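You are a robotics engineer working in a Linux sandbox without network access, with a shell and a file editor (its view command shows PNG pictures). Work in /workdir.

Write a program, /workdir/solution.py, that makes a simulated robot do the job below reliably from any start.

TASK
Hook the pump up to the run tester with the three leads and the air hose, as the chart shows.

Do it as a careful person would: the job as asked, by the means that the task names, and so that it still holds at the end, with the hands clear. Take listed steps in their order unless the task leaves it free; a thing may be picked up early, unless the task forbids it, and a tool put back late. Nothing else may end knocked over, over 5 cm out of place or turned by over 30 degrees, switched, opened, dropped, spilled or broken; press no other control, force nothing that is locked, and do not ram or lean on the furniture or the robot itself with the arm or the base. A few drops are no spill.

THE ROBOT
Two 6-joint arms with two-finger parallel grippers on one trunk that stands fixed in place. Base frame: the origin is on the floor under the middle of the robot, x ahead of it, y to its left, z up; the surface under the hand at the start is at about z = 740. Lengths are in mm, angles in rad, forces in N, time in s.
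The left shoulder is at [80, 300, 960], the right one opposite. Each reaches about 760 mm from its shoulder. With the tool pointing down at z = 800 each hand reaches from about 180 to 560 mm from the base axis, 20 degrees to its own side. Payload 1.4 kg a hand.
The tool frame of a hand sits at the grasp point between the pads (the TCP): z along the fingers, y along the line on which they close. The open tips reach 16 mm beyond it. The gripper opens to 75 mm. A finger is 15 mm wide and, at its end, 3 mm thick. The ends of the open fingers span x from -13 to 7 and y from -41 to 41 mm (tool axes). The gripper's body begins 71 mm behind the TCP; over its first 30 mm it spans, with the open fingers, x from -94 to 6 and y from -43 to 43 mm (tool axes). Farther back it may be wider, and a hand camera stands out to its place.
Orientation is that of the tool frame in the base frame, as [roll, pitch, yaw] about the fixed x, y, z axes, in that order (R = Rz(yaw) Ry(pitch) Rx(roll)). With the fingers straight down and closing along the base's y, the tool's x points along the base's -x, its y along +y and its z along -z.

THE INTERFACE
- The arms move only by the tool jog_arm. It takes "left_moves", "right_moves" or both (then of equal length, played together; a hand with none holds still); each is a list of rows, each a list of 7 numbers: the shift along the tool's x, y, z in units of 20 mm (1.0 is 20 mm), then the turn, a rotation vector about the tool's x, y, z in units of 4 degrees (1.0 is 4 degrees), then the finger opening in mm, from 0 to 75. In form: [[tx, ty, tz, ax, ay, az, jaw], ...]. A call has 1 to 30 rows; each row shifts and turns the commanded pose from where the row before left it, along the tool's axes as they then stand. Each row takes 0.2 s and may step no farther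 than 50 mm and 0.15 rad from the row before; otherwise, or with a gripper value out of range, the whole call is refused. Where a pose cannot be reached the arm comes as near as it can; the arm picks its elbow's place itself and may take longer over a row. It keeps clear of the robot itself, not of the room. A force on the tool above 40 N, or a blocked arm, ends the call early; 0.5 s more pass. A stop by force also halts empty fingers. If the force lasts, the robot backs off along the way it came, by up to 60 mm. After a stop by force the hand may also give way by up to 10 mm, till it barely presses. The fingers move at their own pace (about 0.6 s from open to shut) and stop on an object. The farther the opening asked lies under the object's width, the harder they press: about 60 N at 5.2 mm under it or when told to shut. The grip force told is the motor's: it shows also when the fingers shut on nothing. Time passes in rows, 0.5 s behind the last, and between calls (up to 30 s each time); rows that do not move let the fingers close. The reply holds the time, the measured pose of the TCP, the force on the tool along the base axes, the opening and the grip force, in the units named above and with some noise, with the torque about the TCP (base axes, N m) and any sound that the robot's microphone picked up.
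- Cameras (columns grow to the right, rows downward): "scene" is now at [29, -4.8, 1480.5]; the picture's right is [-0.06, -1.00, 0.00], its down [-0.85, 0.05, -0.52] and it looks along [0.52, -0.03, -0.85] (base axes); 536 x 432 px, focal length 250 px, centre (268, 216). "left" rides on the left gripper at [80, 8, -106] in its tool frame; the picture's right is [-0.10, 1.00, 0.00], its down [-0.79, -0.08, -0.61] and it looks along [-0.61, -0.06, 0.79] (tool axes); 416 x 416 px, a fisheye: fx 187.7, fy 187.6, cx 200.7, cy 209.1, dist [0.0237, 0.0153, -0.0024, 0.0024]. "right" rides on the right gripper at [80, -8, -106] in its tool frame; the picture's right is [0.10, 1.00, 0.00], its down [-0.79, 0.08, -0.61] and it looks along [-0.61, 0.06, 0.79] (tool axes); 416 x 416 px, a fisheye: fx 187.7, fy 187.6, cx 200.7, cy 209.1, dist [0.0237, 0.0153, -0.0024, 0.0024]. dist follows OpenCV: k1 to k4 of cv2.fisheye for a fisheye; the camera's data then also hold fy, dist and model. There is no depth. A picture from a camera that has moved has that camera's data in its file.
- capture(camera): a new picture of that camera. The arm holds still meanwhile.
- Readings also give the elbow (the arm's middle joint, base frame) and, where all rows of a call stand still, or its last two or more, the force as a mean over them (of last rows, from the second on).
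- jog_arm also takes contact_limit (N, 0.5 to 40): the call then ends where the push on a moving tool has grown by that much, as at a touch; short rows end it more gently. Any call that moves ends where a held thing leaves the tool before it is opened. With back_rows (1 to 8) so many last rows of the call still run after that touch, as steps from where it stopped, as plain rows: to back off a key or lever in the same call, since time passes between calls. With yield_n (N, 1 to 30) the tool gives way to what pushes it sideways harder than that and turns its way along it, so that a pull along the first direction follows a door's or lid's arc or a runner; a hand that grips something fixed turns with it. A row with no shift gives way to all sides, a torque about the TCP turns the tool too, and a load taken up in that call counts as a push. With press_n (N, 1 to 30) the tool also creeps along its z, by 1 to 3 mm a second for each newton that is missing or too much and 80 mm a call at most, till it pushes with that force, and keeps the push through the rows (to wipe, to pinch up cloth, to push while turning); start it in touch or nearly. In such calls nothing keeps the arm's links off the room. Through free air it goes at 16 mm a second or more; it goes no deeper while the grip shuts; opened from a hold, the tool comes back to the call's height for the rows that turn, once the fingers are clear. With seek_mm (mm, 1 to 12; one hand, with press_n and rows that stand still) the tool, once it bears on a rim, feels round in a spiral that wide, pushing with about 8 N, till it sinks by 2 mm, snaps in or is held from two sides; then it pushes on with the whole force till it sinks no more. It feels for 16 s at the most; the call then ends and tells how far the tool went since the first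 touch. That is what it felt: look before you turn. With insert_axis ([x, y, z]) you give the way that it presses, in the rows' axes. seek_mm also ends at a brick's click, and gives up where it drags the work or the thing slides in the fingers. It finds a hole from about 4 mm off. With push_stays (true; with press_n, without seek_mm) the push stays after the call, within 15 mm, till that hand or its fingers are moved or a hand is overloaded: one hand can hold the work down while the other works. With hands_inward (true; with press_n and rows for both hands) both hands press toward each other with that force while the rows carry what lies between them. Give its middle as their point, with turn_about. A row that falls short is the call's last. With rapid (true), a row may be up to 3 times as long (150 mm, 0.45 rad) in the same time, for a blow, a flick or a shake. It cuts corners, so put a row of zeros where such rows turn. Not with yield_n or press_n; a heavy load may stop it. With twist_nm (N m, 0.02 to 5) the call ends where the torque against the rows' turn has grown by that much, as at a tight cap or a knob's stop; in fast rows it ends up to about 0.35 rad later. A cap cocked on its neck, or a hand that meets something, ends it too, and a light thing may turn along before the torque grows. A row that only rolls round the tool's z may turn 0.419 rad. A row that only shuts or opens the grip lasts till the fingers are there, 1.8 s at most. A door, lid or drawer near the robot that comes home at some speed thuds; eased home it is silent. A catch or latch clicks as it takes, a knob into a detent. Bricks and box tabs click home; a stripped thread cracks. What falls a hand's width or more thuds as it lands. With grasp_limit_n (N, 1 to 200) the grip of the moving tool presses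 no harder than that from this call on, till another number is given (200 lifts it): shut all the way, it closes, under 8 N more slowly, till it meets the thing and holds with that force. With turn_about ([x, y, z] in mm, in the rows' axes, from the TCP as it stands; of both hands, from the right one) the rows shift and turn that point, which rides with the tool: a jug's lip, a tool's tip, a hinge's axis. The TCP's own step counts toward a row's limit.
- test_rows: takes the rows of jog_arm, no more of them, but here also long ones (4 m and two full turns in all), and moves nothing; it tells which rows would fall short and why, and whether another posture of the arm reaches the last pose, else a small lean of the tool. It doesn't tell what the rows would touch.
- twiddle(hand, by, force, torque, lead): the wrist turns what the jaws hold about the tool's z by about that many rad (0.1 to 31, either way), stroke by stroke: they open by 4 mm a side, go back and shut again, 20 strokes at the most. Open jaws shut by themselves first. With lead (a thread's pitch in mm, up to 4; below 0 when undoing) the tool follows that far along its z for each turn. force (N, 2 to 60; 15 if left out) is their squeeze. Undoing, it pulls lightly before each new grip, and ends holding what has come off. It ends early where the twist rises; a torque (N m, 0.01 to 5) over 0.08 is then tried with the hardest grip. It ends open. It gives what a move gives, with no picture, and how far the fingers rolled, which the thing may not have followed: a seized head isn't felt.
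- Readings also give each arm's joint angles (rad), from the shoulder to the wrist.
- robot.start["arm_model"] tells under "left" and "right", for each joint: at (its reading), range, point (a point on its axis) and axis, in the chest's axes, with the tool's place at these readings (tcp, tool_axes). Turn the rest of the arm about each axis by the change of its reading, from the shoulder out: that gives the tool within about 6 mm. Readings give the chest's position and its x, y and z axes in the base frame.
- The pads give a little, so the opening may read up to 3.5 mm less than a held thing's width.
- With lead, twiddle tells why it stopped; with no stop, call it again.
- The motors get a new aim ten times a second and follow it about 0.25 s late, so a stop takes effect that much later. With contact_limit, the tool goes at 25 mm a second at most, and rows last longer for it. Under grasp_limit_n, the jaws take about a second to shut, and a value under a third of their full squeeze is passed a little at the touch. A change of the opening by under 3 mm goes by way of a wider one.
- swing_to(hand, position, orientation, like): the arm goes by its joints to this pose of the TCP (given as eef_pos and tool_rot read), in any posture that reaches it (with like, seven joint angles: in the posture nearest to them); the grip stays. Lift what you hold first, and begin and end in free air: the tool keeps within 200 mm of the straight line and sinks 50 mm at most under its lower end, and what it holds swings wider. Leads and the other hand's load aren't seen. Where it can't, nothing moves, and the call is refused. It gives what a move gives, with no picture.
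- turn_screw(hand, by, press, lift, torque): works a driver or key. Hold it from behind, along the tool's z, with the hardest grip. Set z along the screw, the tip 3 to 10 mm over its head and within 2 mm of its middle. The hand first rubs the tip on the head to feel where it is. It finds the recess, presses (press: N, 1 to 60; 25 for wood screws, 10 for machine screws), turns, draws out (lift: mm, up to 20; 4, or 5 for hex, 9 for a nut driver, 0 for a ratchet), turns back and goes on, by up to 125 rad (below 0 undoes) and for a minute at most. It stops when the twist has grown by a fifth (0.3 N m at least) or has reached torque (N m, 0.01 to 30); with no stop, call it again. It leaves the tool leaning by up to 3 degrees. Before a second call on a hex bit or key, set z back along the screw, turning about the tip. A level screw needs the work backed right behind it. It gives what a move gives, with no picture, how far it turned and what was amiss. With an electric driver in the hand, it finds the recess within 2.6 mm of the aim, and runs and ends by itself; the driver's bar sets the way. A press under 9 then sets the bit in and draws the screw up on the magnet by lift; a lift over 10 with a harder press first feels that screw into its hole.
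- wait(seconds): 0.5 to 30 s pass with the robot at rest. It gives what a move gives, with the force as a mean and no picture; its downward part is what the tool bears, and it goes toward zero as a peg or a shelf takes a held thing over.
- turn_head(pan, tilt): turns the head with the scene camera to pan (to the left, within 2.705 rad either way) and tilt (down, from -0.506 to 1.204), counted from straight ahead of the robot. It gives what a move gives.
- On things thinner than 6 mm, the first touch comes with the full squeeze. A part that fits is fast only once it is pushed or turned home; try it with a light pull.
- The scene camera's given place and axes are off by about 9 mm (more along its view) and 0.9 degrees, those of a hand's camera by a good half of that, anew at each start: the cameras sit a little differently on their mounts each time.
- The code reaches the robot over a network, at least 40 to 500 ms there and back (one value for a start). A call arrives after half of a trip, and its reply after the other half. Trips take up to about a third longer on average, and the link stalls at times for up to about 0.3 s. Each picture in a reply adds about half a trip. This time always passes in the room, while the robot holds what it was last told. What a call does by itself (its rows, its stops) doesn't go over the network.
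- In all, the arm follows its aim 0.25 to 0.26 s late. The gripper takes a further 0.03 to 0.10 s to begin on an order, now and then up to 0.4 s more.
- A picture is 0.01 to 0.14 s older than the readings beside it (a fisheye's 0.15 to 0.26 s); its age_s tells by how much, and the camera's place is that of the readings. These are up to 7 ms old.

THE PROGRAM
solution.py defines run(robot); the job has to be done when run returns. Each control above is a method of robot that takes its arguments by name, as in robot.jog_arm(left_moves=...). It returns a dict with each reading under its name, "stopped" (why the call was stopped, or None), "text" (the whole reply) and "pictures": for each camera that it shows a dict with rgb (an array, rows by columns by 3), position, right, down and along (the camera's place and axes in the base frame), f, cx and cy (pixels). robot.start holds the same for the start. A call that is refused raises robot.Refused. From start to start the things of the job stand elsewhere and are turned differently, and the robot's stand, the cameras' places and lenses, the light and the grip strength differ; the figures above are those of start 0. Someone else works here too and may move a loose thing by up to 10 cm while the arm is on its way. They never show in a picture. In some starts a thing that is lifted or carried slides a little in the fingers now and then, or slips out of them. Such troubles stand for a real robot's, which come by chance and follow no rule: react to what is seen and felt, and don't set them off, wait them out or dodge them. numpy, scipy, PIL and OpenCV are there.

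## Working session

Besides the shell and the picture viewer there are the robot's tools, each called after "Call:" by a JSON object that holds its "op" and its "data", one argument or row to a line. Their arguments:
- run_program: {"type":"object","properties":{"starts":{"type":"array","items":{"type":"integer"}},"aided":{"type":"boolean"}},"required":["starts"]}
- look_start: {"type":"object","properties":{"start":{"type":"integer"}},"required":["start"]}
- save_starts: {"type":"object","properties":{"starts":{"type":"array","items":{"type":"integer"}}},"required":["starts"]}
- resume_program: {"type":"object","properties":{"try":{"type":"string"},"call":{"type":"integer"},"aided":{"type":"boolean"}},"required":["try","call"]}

Start 0 reads:
t: 0.0
left_eef_pos: [398.2, 297.8, 882.4]
left_tool_rot: [-3.137, -0.002, 3.135]
left_force: [-0.5, -0.5, -0.2]
left_wrist_torque: [-0.01, 0.02, 0.0]
left_opening: 75.1
left_grasp_force: 0.1
left_joint angles: [0.003, 0.475, 0.0, 1.625, 1.042, 1.566, -0.003]
left_elbow: [200.4, 300.0, 1196.5]
right_eef_pos: [398.5, -299.5, 882.2]
right_tool_rot: [-3.138, 0.0, -3.135]
right_force: [1.3, 0.7, 0.0]
right_wrist_torque: [-0.02, 0.01, -0.02]
right_opening: 74.9
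right_grasp_force: 0.0
right_joint angles: [0.003, 0.475, 0.0, 1.625, 1.04, 1.574, -0.003]
right_elbow: [203.2, -298.3, 1194.4]
chest position: [0.2, 0.1, 960.1]
chest axes: [[1.0, 0.0, 0.0], [0.0, 1.0, 0.0], [0.0, 0.0, 1.0]]
head pan, tilt: [-0.065, 1.019]
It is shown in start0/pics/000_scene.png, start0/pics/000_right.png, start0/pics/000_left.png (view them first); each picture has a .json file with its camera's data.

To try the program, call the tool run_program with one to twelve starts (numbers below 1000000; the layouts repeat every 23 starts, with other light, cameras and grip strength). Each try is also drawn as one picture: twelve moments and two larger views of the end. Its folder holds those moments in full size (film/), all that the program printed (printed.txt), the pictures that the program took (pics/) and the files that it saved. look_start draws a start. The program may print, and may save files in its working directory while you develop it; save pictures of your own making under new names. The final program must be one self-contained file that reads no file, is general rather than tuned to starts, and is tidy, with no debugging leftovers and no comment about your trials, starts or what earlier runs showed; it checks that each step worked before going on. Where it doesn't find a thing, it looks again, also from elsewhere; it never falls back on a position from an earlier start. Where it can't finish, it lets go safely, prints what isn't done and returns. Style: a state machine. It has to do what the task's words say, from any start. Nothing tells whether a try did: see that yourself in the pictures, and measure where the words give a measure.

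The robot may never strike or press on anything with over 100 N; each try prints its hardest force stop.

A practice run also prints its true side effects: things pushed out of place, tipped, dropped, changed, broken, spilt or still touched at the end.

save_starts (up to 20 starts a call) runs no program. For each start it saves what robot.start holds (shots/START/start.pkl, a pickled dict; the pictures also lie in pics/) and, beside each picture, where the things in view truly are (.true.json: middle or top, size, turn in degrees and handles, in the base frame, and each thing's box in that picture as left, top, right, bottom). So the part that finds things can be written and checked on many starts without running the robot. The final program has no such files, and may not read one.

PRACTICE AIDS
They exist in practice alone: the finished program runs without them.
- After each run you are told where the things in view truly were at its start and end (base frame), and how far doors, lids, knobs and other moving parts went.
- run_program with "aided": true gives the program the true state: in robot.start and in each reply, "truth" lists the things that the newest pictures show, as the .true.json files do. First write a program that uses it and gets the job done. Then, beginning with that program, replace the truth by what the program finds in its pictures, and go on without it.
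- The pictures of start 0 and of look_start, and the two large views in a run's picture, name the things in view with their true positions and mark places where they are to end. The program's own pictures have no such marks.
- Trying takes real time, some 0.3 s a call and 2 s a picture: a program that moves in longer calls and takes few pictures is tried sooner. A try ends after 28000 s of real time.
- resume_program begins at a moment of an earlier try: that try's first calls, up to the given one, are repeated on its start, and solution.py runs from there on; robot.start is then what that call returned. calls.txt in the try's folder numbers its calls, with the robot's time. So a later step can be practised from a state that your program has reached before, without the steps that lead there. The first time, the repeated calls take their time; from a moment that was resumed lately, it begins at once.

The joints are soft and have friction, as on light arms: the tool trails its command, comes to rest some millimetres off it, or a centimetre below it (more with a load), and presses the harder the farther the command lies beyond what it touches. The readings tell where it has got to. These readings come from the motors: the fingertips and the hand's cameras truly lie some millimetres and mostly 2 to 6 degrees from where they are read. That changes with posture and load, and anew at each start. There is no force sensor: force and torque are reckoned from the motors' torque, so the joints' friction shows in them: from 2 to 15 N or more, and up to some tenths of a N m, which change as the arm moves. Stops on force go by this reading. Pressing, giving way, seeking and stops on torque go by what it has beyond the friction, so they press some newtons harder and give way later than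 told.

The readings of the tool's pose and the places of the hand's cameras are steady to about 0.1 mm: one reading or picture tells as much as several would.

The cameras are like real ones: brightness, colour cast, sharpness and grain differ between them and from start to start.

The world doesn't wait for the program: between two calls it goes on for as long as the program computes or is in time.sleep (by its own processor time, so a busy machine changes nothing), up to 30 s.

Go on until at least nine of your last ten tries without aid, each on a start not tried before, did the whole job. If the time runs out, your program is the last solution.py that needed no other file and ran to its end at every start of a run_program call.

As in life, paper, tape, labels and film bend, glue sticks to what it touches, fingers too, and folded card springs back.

```bash
cd /workdir; ls -laR . | head -50; cat start0/pics/*.json; nproc; free -g; python3 -c "import cv2, scipy, numpy; print(cv2.__version__, scipy.__version__, numpy.__version__)"; python3 --version; pip list 2>/dev/null
```

```text
.:
total 16
drwxr-xr-x  4 agent agent 4096 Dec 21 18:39 .
drwxr-xr-x 22 root  root  4096 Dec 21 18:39 ..
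drwxr-xr-x  2 agent agent 4096 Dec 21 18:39 pics
drwxr-xr-x  3 agent agent 4096 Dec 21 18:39 start0

./pics:
total 8
drwxr-xr-x 2 agent agent 4096 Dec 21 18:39 .
drwxr-xr-x 4 agent agent 4096 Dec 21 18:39 ..

./start0:
total 12
drwxr-xr-x 3 agent agent 4096 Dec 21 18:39 .
drwxr-xr-x 4 agent agent 4096 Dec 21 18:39 ..
drwxr-xr-x 2 agent agent 4096 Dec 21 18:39 pics

./start0/pics:
total 776
drwxr-xr-x 2 agent agent   4096 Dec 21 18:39 .
drwxr-xr-x 3 agent agent   4096 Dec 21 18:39 ..
-rw-r--r-- 1 agent agent    273 Jan  1  1970 000_left.json
-rw-r--r-- 1 agent agent 221949 Jan  1  1970 000_left.png
-rw-r--r-- 1 agent agent    272 Jan  1  1970 000_right.json
-rw-r--r-- 1 agent agent 224475 Jan  1  1970 000_right.png
-rw-r--r-- 1 agent agent    195 Jan  1  1970 000_scene.json
-rw-r--r-- 1 agent agent 320312 Jan  1  1970 000_scene.png
{"position": [319.8, 306.5, 989.1], "right": [0.1048, 0.9945, -0.0051], "down": [0.7872, -0.0797, 0.6115], "along": [0.6078, -0.0681, -0.7912], "f": 187.7, "cx": 200.7, "cy": 209.1, "fy": 187.6, "dist": [0.0237, 0.0153, -0.0024, 0.0024], "model": "fisheye", "age_s": 0.226}{"position": [319.8, -306.8, 989.0], "right": [-0.1049, 0.9944, -0.0043], "down": [0.7864, 0.0856, 0.6118], "along": [0.6087, 0.0608, -0.791], "f": 187.7, "cx": 200.7, "cy": 209.1, "fy": 187.6, "dist": [0.0237, 0.0153, -0.0024, 0.0024], "model": "fisheye", "age_s": 0.181}{"position": [29.0, -4.8, 1480.5], "right": [-0.0643, -0.9979, 0.0], "down": [-0.8498, 0.0547, -0.5243], "along": [0.5232, -0.0337, -0.8515], "f": 250.2, "cx": 268.0, "cy": 216.0, "age_s": 0.046}2
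               total        used        free      shared  buff/cache   available
Mem:               3           0           3           0           0           3
Swap:              0           0           0
4.12.0 1.16.1 2.3.5
Python 3.13.15
```

View /workdir/start0/pics/000_scene.png

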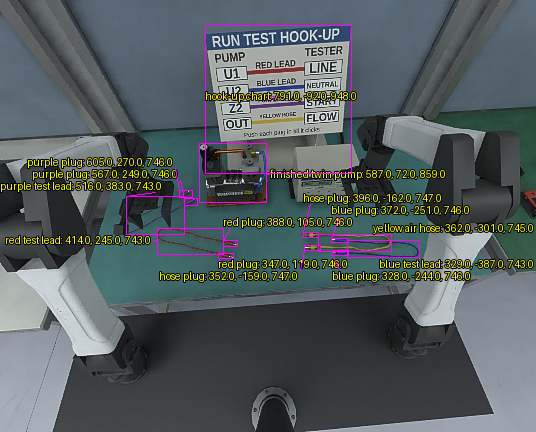

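View /workdir/start0/pics/000_right.png

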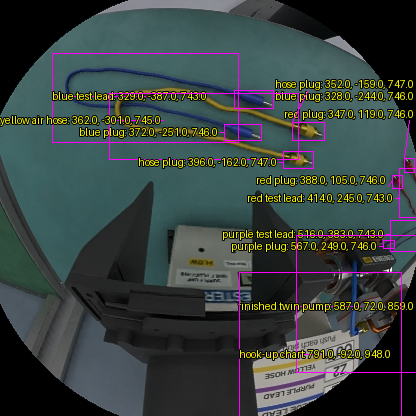

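View /workdir/start0/pics/000_left.png

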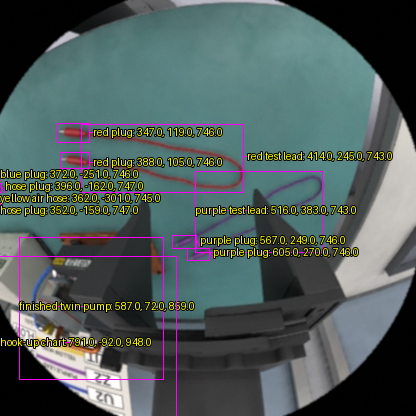

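Call:
{"op": "save_starts", "data": {
  "starts": [0,1,2,3,4,5,6,7,8,9,10,11]
}}

```text
shots/0: start.pkl, pics/000_scene.true.json, pics/000_right.true.json, pics/000_left.true.json
shots/1: start.pkl, pics/000_scene.true.json, pics/000_right.true.json, pics/000_left.true.json
shots/2: start.pkl, pics/000_scene.true.json, pics/000_right.true.json, pics/000_left.true.json
shots/3: start.pkl, pics/000_scene.true.json, pics/000_right.true.json, pics/000_left.true.json
shots/4: start.pkl, pics/000_scene.true.json, pics/000_right.true.json, pics/000_left.true.json
shots/5: start.pkl, pics/000_scene.true.json, pics/000_right.true.json, pics/000_left.true.json
shots/6: start.pkl, pics/000_scene.true.json, pics/000_right.true.json, pics/000_left.true.json
shots/7: start.pkl, pics/000_scene.true.json, pics/000_right.true.json, pics/000_left.true.json
shots/8: start.pkl, pics/000_scene.true.json, pics/000_right.true.json, pics/000_left.true.json
shots/9: start.pkl, pics/000_scene.true.json, pics/000_right.true.json, pics/000_left.true.json
shots/10: start.pkl, pics/000_scene.true.json, pics/000_right.true.json, pics/000_left.true.json
shots/11: start.pkl, pics/000_scene.true.json, pics/000_right.true.json, pics/000_left.true.json
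```

```bash
cd /workdir; ls -R shots/0; cat shots/0/pics/000_scene.true.json; python3 -c "
import pickle
s=pickle.load(open('shots/0/start.pkl','rb'))
for k,v in s.items():
    if k=='pictures':
        for c,p in v.items(): print(c,{a:(b if a!='rgb' else b.shape) for a,b in p.items()})
    else: print(k,':',v)
"
```

```text
shots/0:
pics
start.pkl

shots/0/pics:
000_left.json
000_left.png
000_left.true.json
000_right.json
000_right.png
000_right.true.json
000_scene.json
000_scene.png
000_scene.true.json
{"time_s": 0.0, "things": [{"name": "red test lead", "centre": [414.0, 245.0, 743.0], "corners": [[396.0, 126.0, 746.0], [461.0, 339.0, 742.0], [433.0, 346.0, 742.0], [354.0, 141.0, 746.0]], "top_z": 746.0, "box": [157, 228, 223, 254]}, {"name": "red plug", "centre": [347.0, 119.0, 746.0], "size": [13.0, 13.0, 50.0], "yaw": -19.0, "tilt": 90, "foot_top_z": [738.0, 754.0], "box": [218, 253, 233, 258]}, {"name": "red plug", "centre": [388.0, 105.0, 746.0], "size": [13.0, 13.0, 50.0], "yaw": -19.0, "tilt": 90, "foot_top_z": [738.0, 754.0], "box": [223, 240, 237, 246]}, {"name": "blue test lead", "centre": [329.0, -387.0, 743.0], "corners": [[330.0, -488.0, 742.0], [367.0, -273.0, 746.0], [325.0, -267.0, 746.0], [300.0, -485.0, 742.0]], "top_z": 746.0, "box": [347, 240, 419, 257]}, {"name": "blue plug", "centre": [328.0, -244.0, 746.0], "size": [13.0, 13.0, 50.0], "yaw": -8.0, "tilt": 90, "foot_top_z": [738.0, 754.0], "box": [332, 250, 348, 255]}, {"name": "blue plug", "centre": [372.0, -251.0, 746.0], "size": [13.0, 13.0, 50.0], "yaw": -10.0, "tilt": 90, "foot_top_z": [738.0, 754.0], "box": [331, 238, 347, 242]}, {"name": "purple test lead", "centre": [516.0, 383.0, 743.0], "corners": [[556.0, 269.0, 746.0], [594.0, 290.0, 746.0], [477.0, 484.0, 742.0], [453.0, 467.0, 742.0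]], "top_z": 746.0, "box": [126, 196, 184, 234]}, {"name": "purple plug", "centre": [567.0, 249.0, 746.0], "size": [13.0, 13.0, 50.0], "yaw": 30.0, "tilt": 90, "foot_top_z": [738.0, 754.0], "box": [184, 198, 197, 205]}, {"name": "purple plug", "centre": [605.0, 270.0, 746.0], "size": [13.0, 13.0, 50.0], "yaw": 30.0, "tilt": 90, "foot_top_z": [738.0, 754.0], "box": [179, 190, 192, 197]}, {"name": "yellow air hose", "centre": [362.0, -301.0, 745.0], "corners": [[370.0, -407.0, 746.0], [395.0, -185.0, 747.0], [351.0, -182.0, 747.0], [340.0, -408.0, 747.0]], "top_z": 748.0, "box": [318, 234, 391, 251]}, {"name": "hose plug", "centre": [352.0, -159.0, 747.0], "size": [16.0, 16.0, 50.0], "yaw": -3.0, "tilt": 90, "foot_top_z": [737.0, 758.0], "box": [304, 245, 320, 250]}, {"name": "hose plug", "centre": [396.0, -162.0, 747.0], "size": [16.0, 16.0, 50.0], "yaw": -3.0, "tilt": 90, "foot_top_z": [737.0, 758.0], "box": [303, 232, 318, 237]}, {"name": "finished twin pump", "centre": [587.0, 72.0, 859.0], "size": [204.0, 114.0, 215.0], "yaw": -90.0, "tilt": 0, "foot_top_z": [752.0, 967.0], "box": [199, 143, 266, 202]}, {"name": "hook-up chart", "centre": [791.0, -92.0, 948.0], "size": [420.0, 210.0, 415.0], "yaw": -88.0, "tilt": 0, "foot_top_z": [740.0, 1155.0], "box": [205, 25, 351, 173]}]}stopped : None
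text : t: 0.0
left_eef_pos: [398.2, 297.8, 882.4]
left_tool_rot: [-3.137, -0.002, 3.135]
left_force: [-0.5, -0.5, -0.2]
left_wrist_torque: [-0.01, 0.02, 0.0]
left_opening: 75.1
left_grasp_force: 0.1
left_joint angles: [0.003, 0.475, 0.0, 1.625, 1.042, 1.566, -0.003]
left_elbow: [200.4, 300.0, 1196.5]
right_eef_pos: [398.5, -299.5, 882.2]
right_tool_rot: [-3.138, 0.0, -3.135]
right_force: [1.3, 0.7, 0.0]
right_wrist_torque: [-0.02, 0.01, -0.02]
right_opening: 74.9
right_grasp_force: 0.0
right_joint angles: [0.003, 0.475, 0.0, 1.625, 1.04, 1.574, -0.003]
right_elbow: [203.2, -298.3, 1194.4]
chest position: [0.2, 0.1, 960.1]
chest axes: [[1.0, 0.0, 0.0], [0.0, 1.0, 0.0], [0.0, 0.0, 1.0]]
head pan, tilt: [-0.065, 1.019]
t : 0.0
left_eef_pos : [398.2, 297.8, 882.4]
left_tool_rot : [-3.137, -0.002, 3.135]
left_force : [-0.5, -0.5, -0.2]
left_wrist_torque : [-0.01, 0.02, 0.0]
left_opening : 75.1
left_grasp_force : 0.1
left_joint angles : [0.003, 0.475, 0.0, 1.625, 1.042, 1.566, -0.003]
left_elbow : [200.4, 300.0, 1196.5]
right_eef_pos : [398.5, -299.5, 882.2]
right_tool_rot : [-3.138, 0.0, -3.135]
right_force : [1.3, 0.7, 0.0]
right_wrist_torque : [-0.02, 0.01, -0.02]
right_opening : 74.9
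right_grasp_force : 0.0
right_joint angles : [0.003, 0.475, 0.0, 1.625, 1.04, 1.574, -0.003]
right_elbow : [203.2, -298.3, 1194.4]
chest position : [0.2, 0.1, 960.1]
chest axes : [[1.0, 0.0, 0.0], [0.0, 1.0, 0.0], [0.0, 0.0, 1.0]]
head pan, tilt : [-0.065, 1.019]
scene {'position': array([  29. ,   -4.8, 1480.5]), 'right': array([-0.0643, -0.9979,  0.    ]), 'down': array([-0.8498,  0.0547, -0.5243]), 'along': array([ 0.5232, -0.0337, -0.8515]), 'f': 250.2, 'cx': 268.0, 'cy': 216.0, 'age_s': 0.046, 'rgb': (432, 536, 3)}
right {'position': array([ 319.8, -306.8,  989. ]), 'right': array([-0.1049,  0.9944, -0.0043]), 'down': array([0.7864, 0.0856, 0.6118]), 'along': array([ 0.6087,  0.0608, -0.791 ]), 'f': 187.7, 'cx': 200.7, 'cy': 209.1, 'fy': 187.6, 'dist': array([ 0.0237,  0.0153, -0.0024,  0.0024]), 'model': 'fisheye', 'age_s': 0.181, 'rgb': (416, 416, 3)}
left {'position': array([319.8, 306.5, 989.1]), 'right': array([ 0.1048,  0.9945, -0.0051]), 'down': array([ 0.7872, -0.0797,  0.6115]), 'along': array([ 0.6078, -0.0681, -0.7912]), 'f': 187.7, 'cx': 200.7, 'cy': 209.1, 'fy': 187.6, 'dist': array([ 0.0237,  0.0153, -0.0024,  0.0024]), 'model': 'fisheye', 'age_s': 0.226, 'rgb': (416, 416, 3)}
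arm_model : {'left': {'at': [0.00419, 0.47525, 0.0, 1.62543, 1.04231, 1.56608, -0.00262], 'range': [[-2.58309, 3.01942], [-1.53589, 2.05949], [0.0, 0.0], [0.03491, 3.05433], [-1.53589, 1.53589], [0.03491, 3.10669], [-2.05949, 2.05949]], 'point': [[60.0, 300.0, -40.9], [80.0, 299.9, 0.0], [80.0, 299.9, 0.0], [200.8, 299.4, 234.8], [442.5, 298.3, 162.7], [481.9, 298.2, 88.7], [442.4, 298.2, 53.4]], 'axis': [[0.0, 0.0, -1.0], [0.0043, 1.0, 0.0], [0.0, 0.0, 0.0], [0.0043, 1.0, 0.0], [0.0043, 1.0, 0.0], [1.0, -0.0043, -0.0012], [0.0013, 0.0047, 1.0]], 'slides': [False, False, False, False, False, False, False], 'tcp': [398.2, 297.9, -77.5], 'tool_axes': [[-1.0, 0.0069, 0.0012], [0.0069, 1.0, -0.0047], [-0.0013, -0.0047, -1.0]]}, 'right': {'at': [0.00436, 0.47525, 0.0, 1.62525, 1.04109, 1.57499, -0.00349], 'range': [[-2.58309, 3.01942], [-1.53589, 2.05949], [0.0, 0.0], [0.03491, 3.05433], [-1.53589, 1.53589], [0.03491, 3.10669], [-2.05949, 2.05949]], 'point': [[60.0, -300.0, -40.9], [80.0, -299.9, 0.0], [80.0, -299.9, 0.0], [200.8, -299.4, 234.7], [442.5, -298.3, 162.7], [482.0, -298.2, 88.7], [442.6, -298.5, 53.4]], 'axis': [[0.0, 0.0, 1.0], [-0.0043, 1.0, 0.0], [0.0, 0.0, 0.0], [-0.0043, 1.0, 0.0], [-0.0043, 1.0, 0.0], [-1.0, -0.0043, 0.0], [0.0, -0.0042, -1.0]], 'slides': [False, False, False, False, False, False, False], 'tcp': [398.6, -299.4, -77.6], 'tool_axes': [[-1.0, -0.0078, 0.0], [-0.0078, 1.0, -0.0042], [0.0, -0.0042, -1.0]]}}
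```

```bash
cd /workdir; mkdir -p dev v; cat > dev/mont.py <<'E'
import cv2, numpy as np
def mont(ims, cols, path, scale=1, labels=None, interp=cv2.INTER_CUBIC):
    ims=[cv2.resize(i,None,fx=scale,fy=scale,interpolation=interp) if scale!=1 else i.copy() for i in ims]
    ims=[cv2.cvtColor(i,cv2.COLOR_GRAY2BGR) if i.ndim==2 else i for i in ims]
    h=max(i.shape[0] for i in ims); w=max(i.shape[1] for i in ims)
    rows=(len(ims)+cols-1)//cols
    M=np.zeros((rows*h,cols*w,3),np.uint8)
    for k,i in enumerate(ims):
        i=np.ascontiguousarray(i)
        if labels: cv2.putText(i,str(labels[k]),(4,14),cv2.FONT_HERSHEY_SIMPLEX,0.5,(0,255,255),1,cv2.LINE_AA)
        M[(k//cols)*h:(k//cols)*h+i.shape[0],(k%cols)*w:(k%cols)*w+i.shape[1]]=i
    cv2.imwrite(path,M)
E
python3 -c "
import sys; sys.path.insert(0,'dev')
from mont import *
ims=[cv2.imread(f'shots/{i}/pics/000_scene.png')[0:320,60:480] for i in range(12)]
mont(ims[:6],3,'v/a.png',1.5,list(range(6)))
mont(ims[6:],3,'v/b.png',1.5,list(range(6,12)))
im=cv2.imread('shots/0/pics/000_scene.png')[10:280,110:430]
cv2.imwrite('v/c.png',cv2.resize(im,None,fx=4,fy=4,interpolation=cv2.INTER_CUBIC))
"
```

```text
(no output)
```

View /workdir/v/a.png

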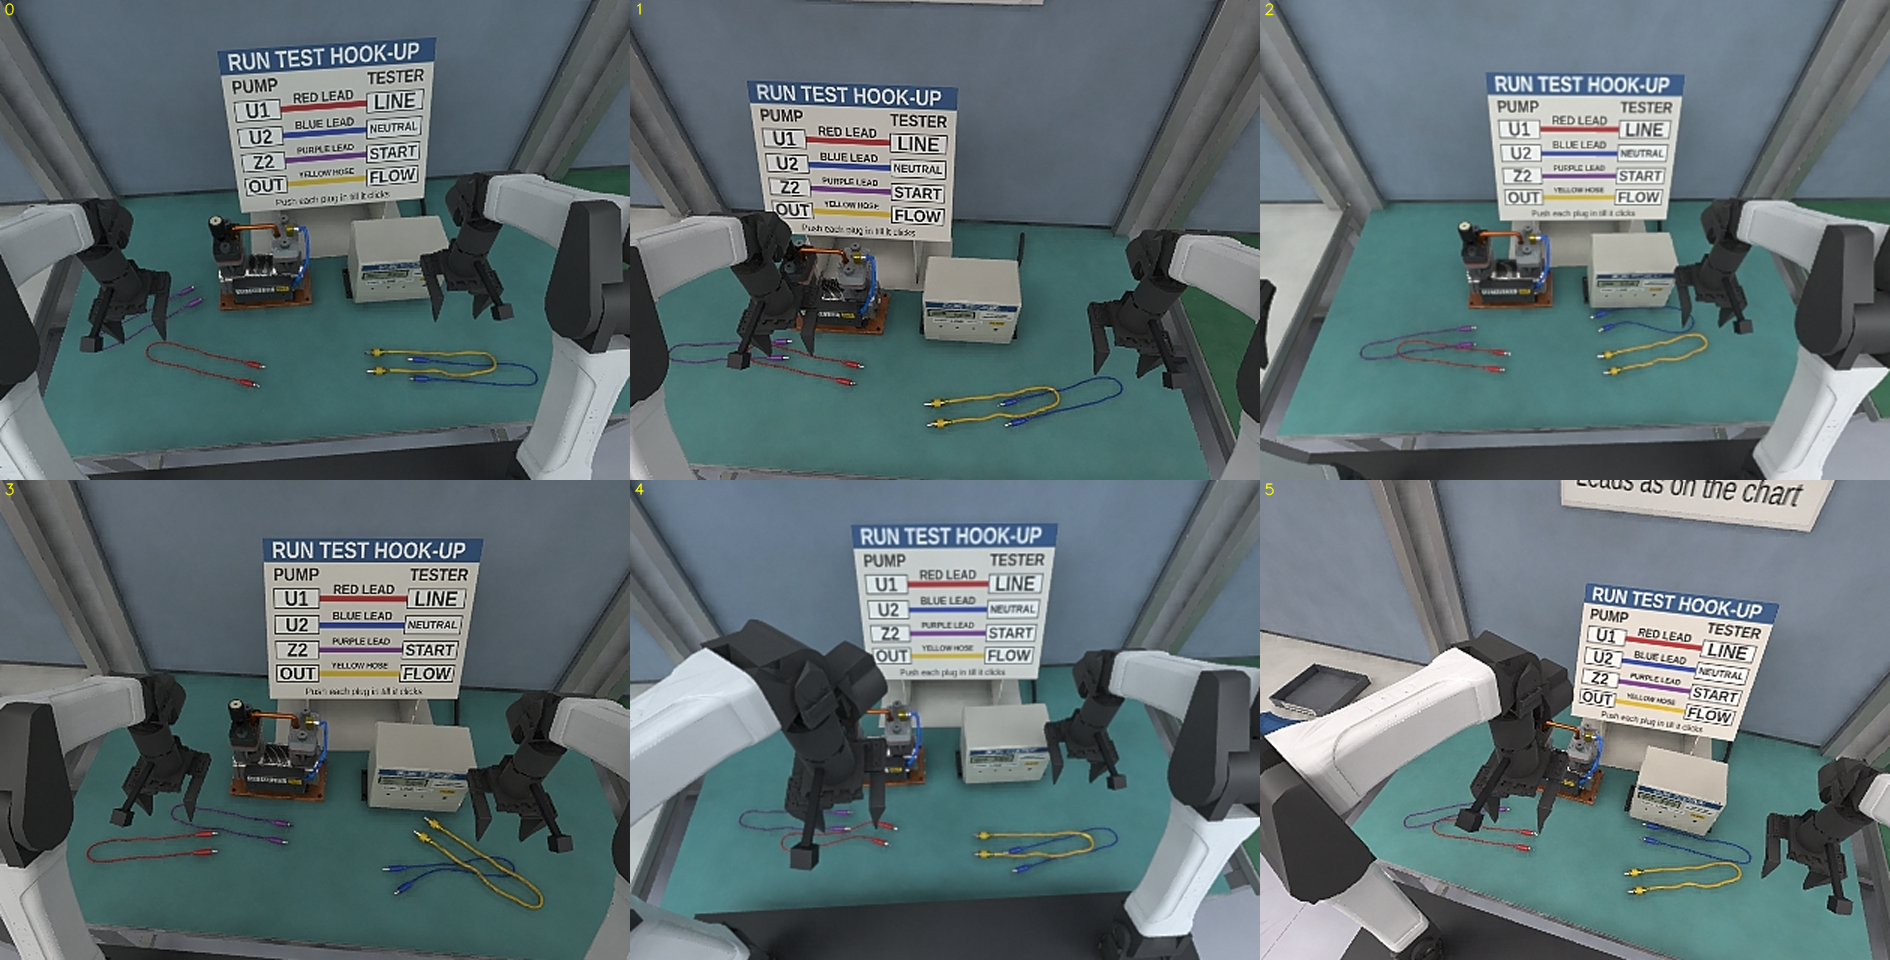

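View /workdir/v/b.png

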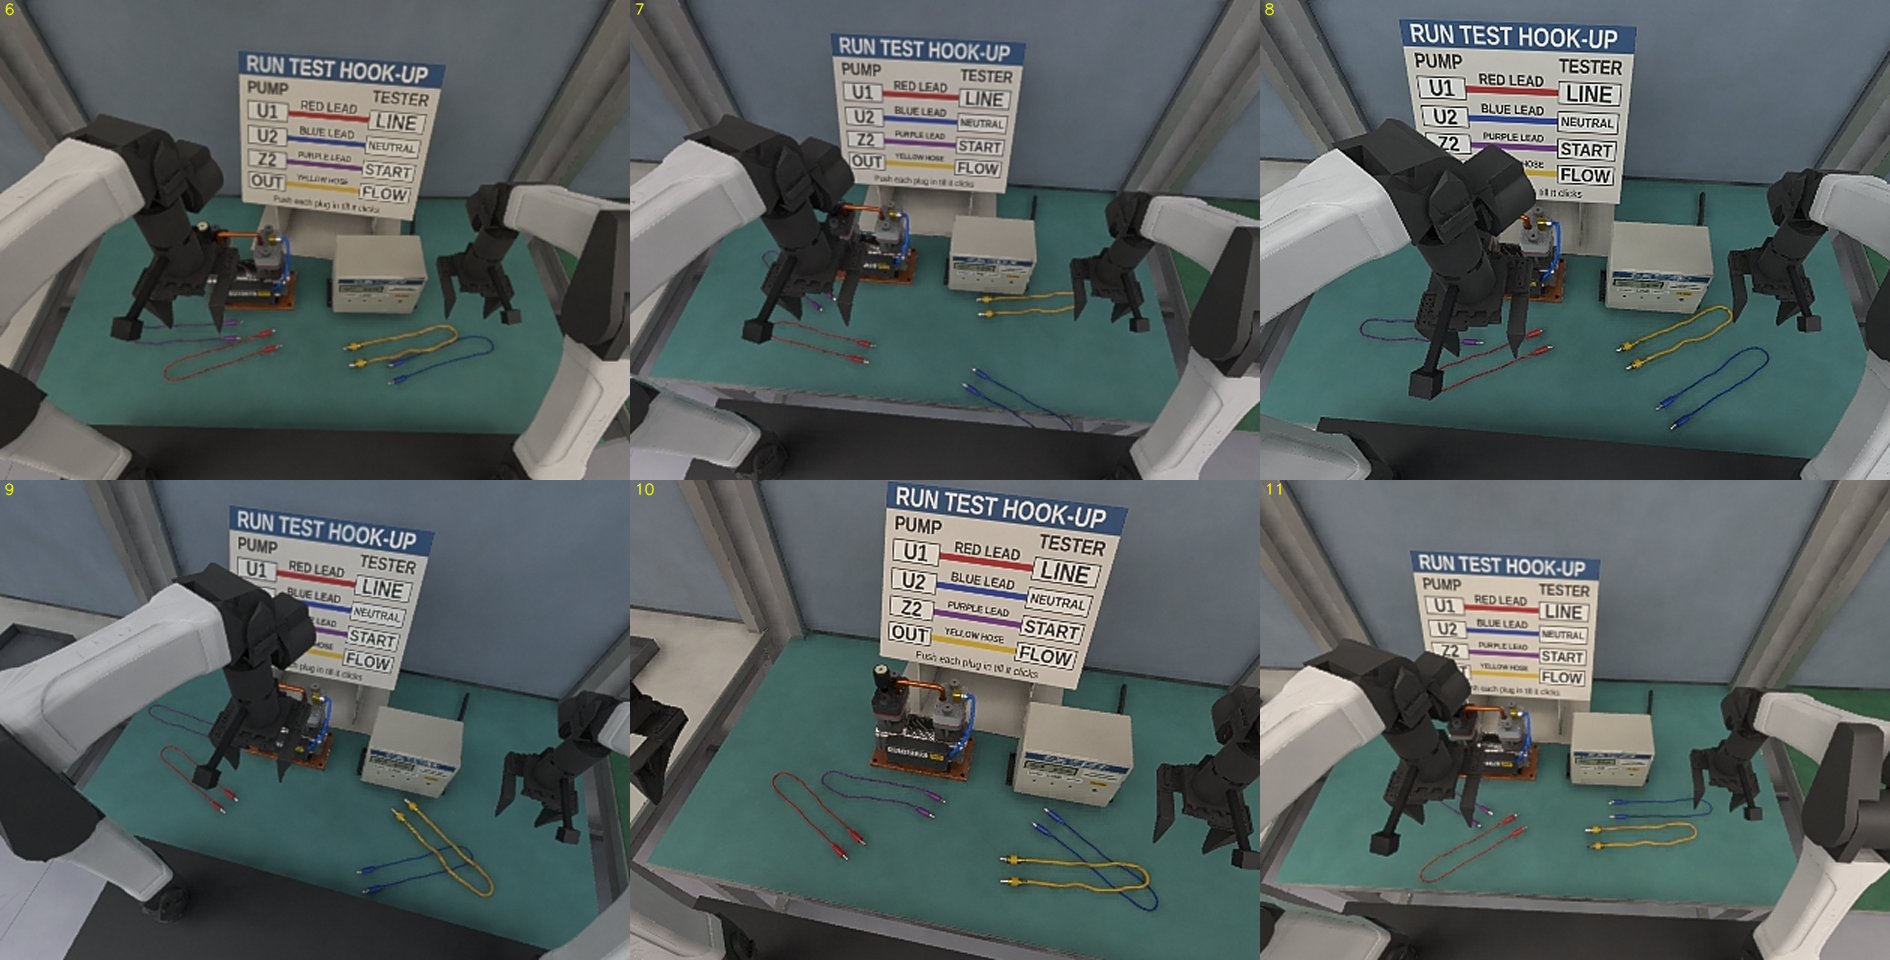

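View /workdir/v/c.png

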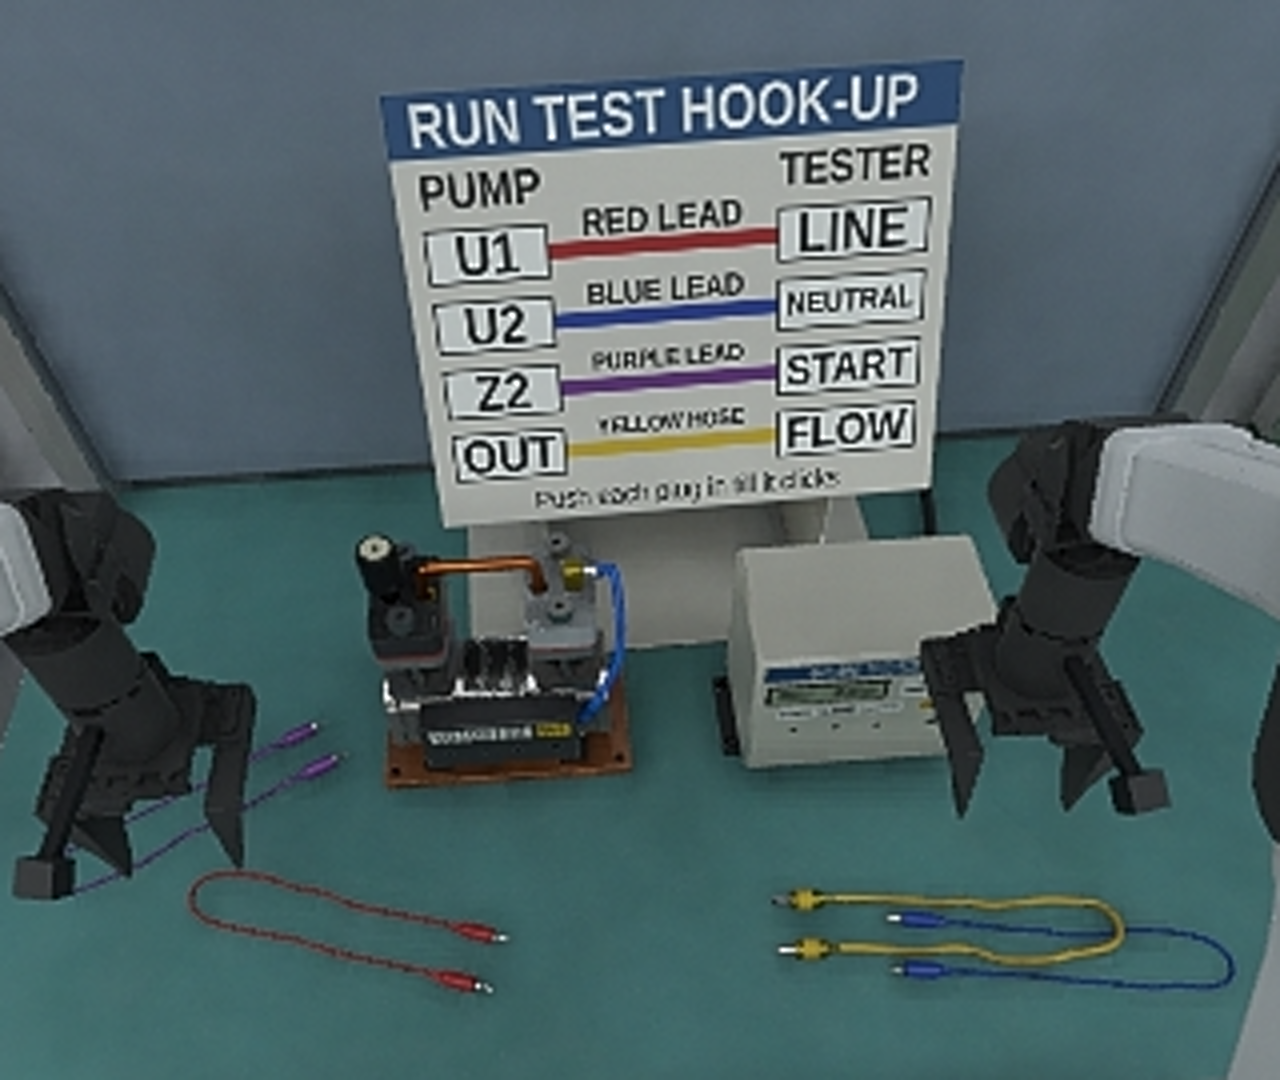

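Call:
{"op": "save_starts", "data": {
  "starts": [12,13,14,15,16,17,18,19,20,21,22]
}}

```text
shots/12: start.pkl, pics/000_scene.true.json, pics/000_right.true.json, pics/000_left.true.json
shots/13: start.pkl, pics/000_scene.true.json, pics/000_right.true.json, pics/000_left.true.json
shots/14: start.pkl, pics/000_scene.true.json, pics/000_right.true.json, pics/000_left.true.json
shots/15: start.pkl, pics/000_scene.true.json, pics/000_right.true.json, pics/000_left.true.json
shots/16: start.pkl, pics/000_scene.true.json, pics/000_right.true.json, pics/000_left.true.json
shots/17: start.pkl, pics/000_scene.true.json, pics/000_right.true.json, pics/000_left.true.json
shots/18: start.pkl, pics/000_scene.true.json, pics/000_right.true.json, pics/000_left.true.json
shots/19: start.pkl, pics/000_scene.true.json, pics/000_right.true.json, pics/000_left.true.json
shots/20: start.pkl, pics/000_scene.true.json, pics/000_right.true.json, pics/000_left.true.json
shots/21: start.pkl, pics/000_scene.true.json, pics/000_right.true.json, pics/000_left.true.json
shots/22: start.pkl, pics/000_scene.true.json, pics/000_right.true.json, pics/000_left.true.json
```

```bash
cd /workdir; python3 -c "
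import sys; sys.path.insert(0,'dev')
from mont import *
import json,pickle
ims=[cv2.imread(f'shots/{i}/pics/000_scene.png')[0:320,60:480] for i in range(12,23)]
mont(ims,4,'v/a.png',1.15,list(range(12,23)))
for i in range(23):
    s=pickle.load(open(f'shots/{i}/start.pkl','rb'))
    T={}
    for c in ['scene','left','right']:
        for t in json.load(open(f'shots/{i}/pics/000_{c}.true.json'))['things']:
            T[(t['name'],tuple(t['centre']))]=t
    print(i,'L',s['left_eef_pos'],'R',s['right_eef_pos'],'chest',s['chest position'],s['head pan, tilt'], 'f',s['pictures']['scene']['f'])
    print('   ',' '.join(f\"{t['name'].split()[0] if 'plug' in t['name'] else t['name'].split()[-1]}({t['centre'][0]:.0f},{t['centre'][1]:.0f},{t['centre'][2]:.0f};{t['yaw']:.0f})\" for k,t in sorted(T.items()) if 'yaw' in t))
"
```

```text
0 L [398.2, 297.8, 882.4] R [398.5, -299.5, 882.2] chest [0.2, 0.1, 960.1] [-0.065, 1.019] f 250.2
    blue(328,-244,746;-8) blue(372,-251,746;-10) pump(587,72,859;-90) chart(791,-92,948;-88) hose(352,-159,747;-3) hose(396,-162,747;-3) purple(567,249,746;30) purple(605,270,746;30) red(347,119,746;-19) red(388,105,746;-19)
1 L [393.7, 300.3, 890.6] R [397.9, -297.9, 882.9] chest [0.2, 0.0, 960.0] [0.08, 0.956] f 252.2
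    blue(344,-134,746;19) blue(386,-120,746;19) pump(587,272,859;-90) chart(788,231,948;-90) hose(331,21,747;12) hose(374,30,747;12) purple(459,392,746;1) purple(503,396,746;6) red(410,228,746;-11) red(453,220,746;-11)
2 L [255.3, 465.5, 1033.2] R [397.6, -301.9, 882.7] chest [0.1, 0.1, 960.1] [-0.023, 1.014] f 222.6
    blue(470,-120,746;21) blue(511,-105,746;21) hose(349,-123,747;13) hose(392,-113,747;13) purple(430,227,746;6) purple(475,234,746;4) red(362,153,746;-10) red(406,145,746;-10)
3 L [396.5, 300.2, 882.3] R [398.1, -301.1, 882.7] chest [-0.0, 0.0, 960.1] [0.089, 0.977] f 260.2
    blue(342,-152,746;38) blue(382,-136,746;11) pump(587,122,859;-90) hose(462,-200,748;-41) hose(497,-227,747;-36) purple(427,114,746;-8) purple(471,108,746;-8) red(388,261,746;9) red(431,268,746;9)
4 L [242.5, 127.6, 1033.8] R [397.0, -299.5, 882.6] chest [-0.1, -0.1, 959.9] [-0.045, 1.049] f 220.9
    blue(250,-190,746;14) blue(294,-181,746;11) pump(537,122,859;-90) chart(784,-67,948;-93) hose(289,-109,747;-5) hose(335,-114,747;-2) purple(371,225,746;-4) purple(415,222,746;-4) red(331,128,746;-22) red(372,111,746;-22)
5 L [274.7, 188.2, 1034.2] R [393.8, -302.0, 883.0] chest [0.1, 0.0, 960.0] [0.323, 0.963] f 221.5
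    blue(477,-47,746;2) blue(521,-45,746;2) pump(587,222,859;-90) hose(339,-47,747;26) hose(379,-27,747;25) purple(447,349,746;25) purple(484,372,746;33) red(359,246,746;7) red(403,253,746;8)
6 L [275.5, 190.5, 1034.0] R [397.4, -299.5, 882.5] chest [0.2, -0.1, 960.1] [0.024, 1.035] f 226.4
    blue(304,-179,746;22) blue(344,-177,746;23) pump(537,172,859;-90) hose(342,-92,747;15) hose(385,-78,747;15) purple(402,217,746;4) purple(446,220,746;4) red(376,117,746;21) red(417,133,746;21)
7 L [264.1, 203.5, 1034.3] R [397.6, -298.4, 882.6] chest [0.0, -0.1, 959.9] [0.096, 1.08] f 219.3
    blue(261,-53,746;-28) blue(300,-74,746;-28) pump(587,222,859;-90) hose(464,-89,747;11) hose(508,-80,747;11) purple(447,358,746;-35) purple(484,334,746;-34) red(308,217,746;-11) red(352,209,746;-11)
8 L [232.4, 142.0, 1034.2] R [398.0, -300.4, 882.6] chest [-0.1, 0.0, 960.2] [0.084, 1.063] f 251.7
    blue(237,-187,746;36) blue(272,-161,746;36) pump(537,172,859;-90) hose(349,-102,747;30) hose(387,-80,747;30) purple(372,253,746;1) purple(416,254,746;1) red(365,98,746;28) red(404,118,746;28)
9 L [275.8, 186.9, 1033.7] R [396.7, -302.0, 882.5] chest [0.1, 0.0, 960.0] [0.264, 1.086] f 220.2
    blue(215,-65,746;30) blue(253,-43,746;30) pump(537,222,859;-90) hose(406,-94,748;-40) hose(443,-120,747;-36) purple(505,419,746;-8) purple(549,413,746;-8) red(312,344,746;-26) red(352,325,746;-26)
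10 L [240.0, 487.2, 1031.4] R [397.8, -302.3, 882.4] chest [-0.1, -0.2, 960.0] [0.194, 1.019] f 261.5
    blue(453,-100,746;-28) blue(490,-123,746;-34) hose(329,-57,747;9) hose(373,-51,747;9) purple(443,141,746;-19) purple(484,127,746;-19) red(321,285,746;-32) red(359,262,746;-32)
11 L [258.2, 211.8, 1033.6] R [397.2, -299.5, 882.7] chest [0.0, 0.2, 960.1] [0.037, 1.04] f 218.5
    blue(434,-111,746;5) blue(478,-107,746;5) pump(587,222,859;-90) hose(349,-54,747;7) hose(393,-49,747;7) purple(399,261,746;-30) purple(437,239,746;-29) red(380,144,746;36) red(415,170,746;36)
12 L [215.1, 500.7, 1033.1] R [398.3, -300.5, 882.7] chest [0.3, 0.0, 960.1] [0.134, 1.044] f 231.6
    blue(383,-36,746;-10) blue(427,-44,746;-10) hose(463,-157,747;26) hose(503,-138,747;26) purple(575,394,746;14) red(356,360,746;-36) red(397,343,746;-34)
13 L [267.8, 289.2, 1033.7] R [398.0, -299.2, 882.9] chest [-0.1, -0.1, 960.0] [0.164, 1.004] f 242.6
    blue(376,-105,746;-14) blue(418,-115,746;-14) pump(587,272,859;-90) hose(469,-138,747;0) hose(513,-138,747;0) purple(504,462,746;-29) purple(543,441,746;-28) red(315,287,746;-3) red(358,285,746;-3)
14 L [279.9, 277.4, 1034.2] R [397.2, -297.8, 882.8] chest [-0.0, 0.0, 959.8] [0.15, 1.012] f 216.2
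    blue(465,-28,746;21) blue(506,-12,746;21) pump(587,272,859;-90) hose(368,7,747;-18) hose(410,-6,747;-18) purple(444,321,746;-8) purple(487,315,746;-8) red(383,407,746;27) red(422,428,746;27)
15 L [262.5, 206.3, 1034.3] R [400.7, -300.4, 883.0] chest [-0.1, -0.0, 960.0] [0.066, 1.004] f 238.6
    blue(381,-184,746;-1) blue(425,-185,746;-1) pump(587,222,859;-90) hose(318,-31,747;1) hose(363,-30,747;1) purple(432,302,746;-26) purple(472,283,746;-26) red(305,233,746;-26) red(344,214,746;-26)
16 L [262.7, 204.8, 1034.2] R [397.2, -298.0, 882.9] chest [-0.2, -0.0, 960.0] [0.143, 1.072] f 257.8
    blue(219,-130,746;28) blue(257,-106,746;33) pump(537,222,859;-90) hose(336,-40,747;-18) hose(380,-51,747;-15) purple(426,360,746;16) purple(468,375,746;22) red(263,277,746;-18) red(305,264,746;-18)
17 L [266.1, 201.3, 1033.8] R [396.8, -298.8, 882.6] chest [-0.0, -0.0, 960.0] [0.016, 1.052] f 211.3
    blue(310,-201,747;1) blue(361,-201,746;-1) pump(537,172,859;-90) hose(340,-89,747;-21) hose(381,-105,747;-22) purple(462,362,746;-19) purple(504,348,746;-19) red(334,156,746;-24) red(375,138,746;-24)
18 L [396.0, 300.4, 887.2] R [394.1, -300.0, 882.9] chest [-0.1, 0.1, 960.0] [-0.157, 0.949] f 210.7
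    blue(345,-294,746;15) blue(388,-283,746;15) pump(587,72,859;-90) hose(362,-181,747;-4) hose(406,-184,747;-4) purple(439,186,746;-21) purple(481,175,746;-15) red(396,49,746;-3) red(440,46,746;-3)
19 L [307.1, 300.4, 1032.3] R [241.4, -126.1, 1033.4] chest [-0.2, 0.1, 959.9] [0.002, 0.988] f 225.6
    blue(348,-118,746;35) blue(384,-93,746;35) pump(587,122,859;-90) hose(472,-147,748;-7) hose(517,-148,747;0) purple(459,79,746;-7) purple(503,74,746;-7) red(335,102,746;-18) red(377,89,746;-18)
20 L [236.0, 135.9, 1034.4] R [393.9, -300.5, 882.8] chest [-0.3, -0.0, 960.1] [0.009, 1.04] f 241.4
    blue(407,-162,746;18) blue(449,-149,746;17) pump(537,172,859;-90) hose(351,-88,747;22) hose(391,-71,747;22) purple(483,346,746;24) purple(523,363,746;24) red(316,145,746;9) red(359,152,746;9)
21 L [256.9, 213.6, 1033.8] R [398.5, -302.4, 882.2] chest [-0.2, 0.1, 960.2] [0.248, 0.881] f 253.0
    blue(352,-56,746;17) blue(395,-44,746;17) pump(587,272,859;-90) hose(362,38,747;-2) hose(406,36,747;-2) purple(468,418,746;3) purple(498,423,746;8) red(347,307,746;-21) red(387,287,746;-22)
22 L [396.1, 302.3, 890.3] R [400.3, -301.7, 888.8] chest [-0.0, 0.1, 960.1] [-0.101, 1.11] f 263.3
    blue(302,-226,746;15) blue(345,-214,746;15) pump(587,122,859;-90) hose(444,-192,747;8) hose(488,-186,747;8) purple(455,86,746;10) purple(498,93,746;10) red(330,136,746;10) red(373,144,746;10)
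```

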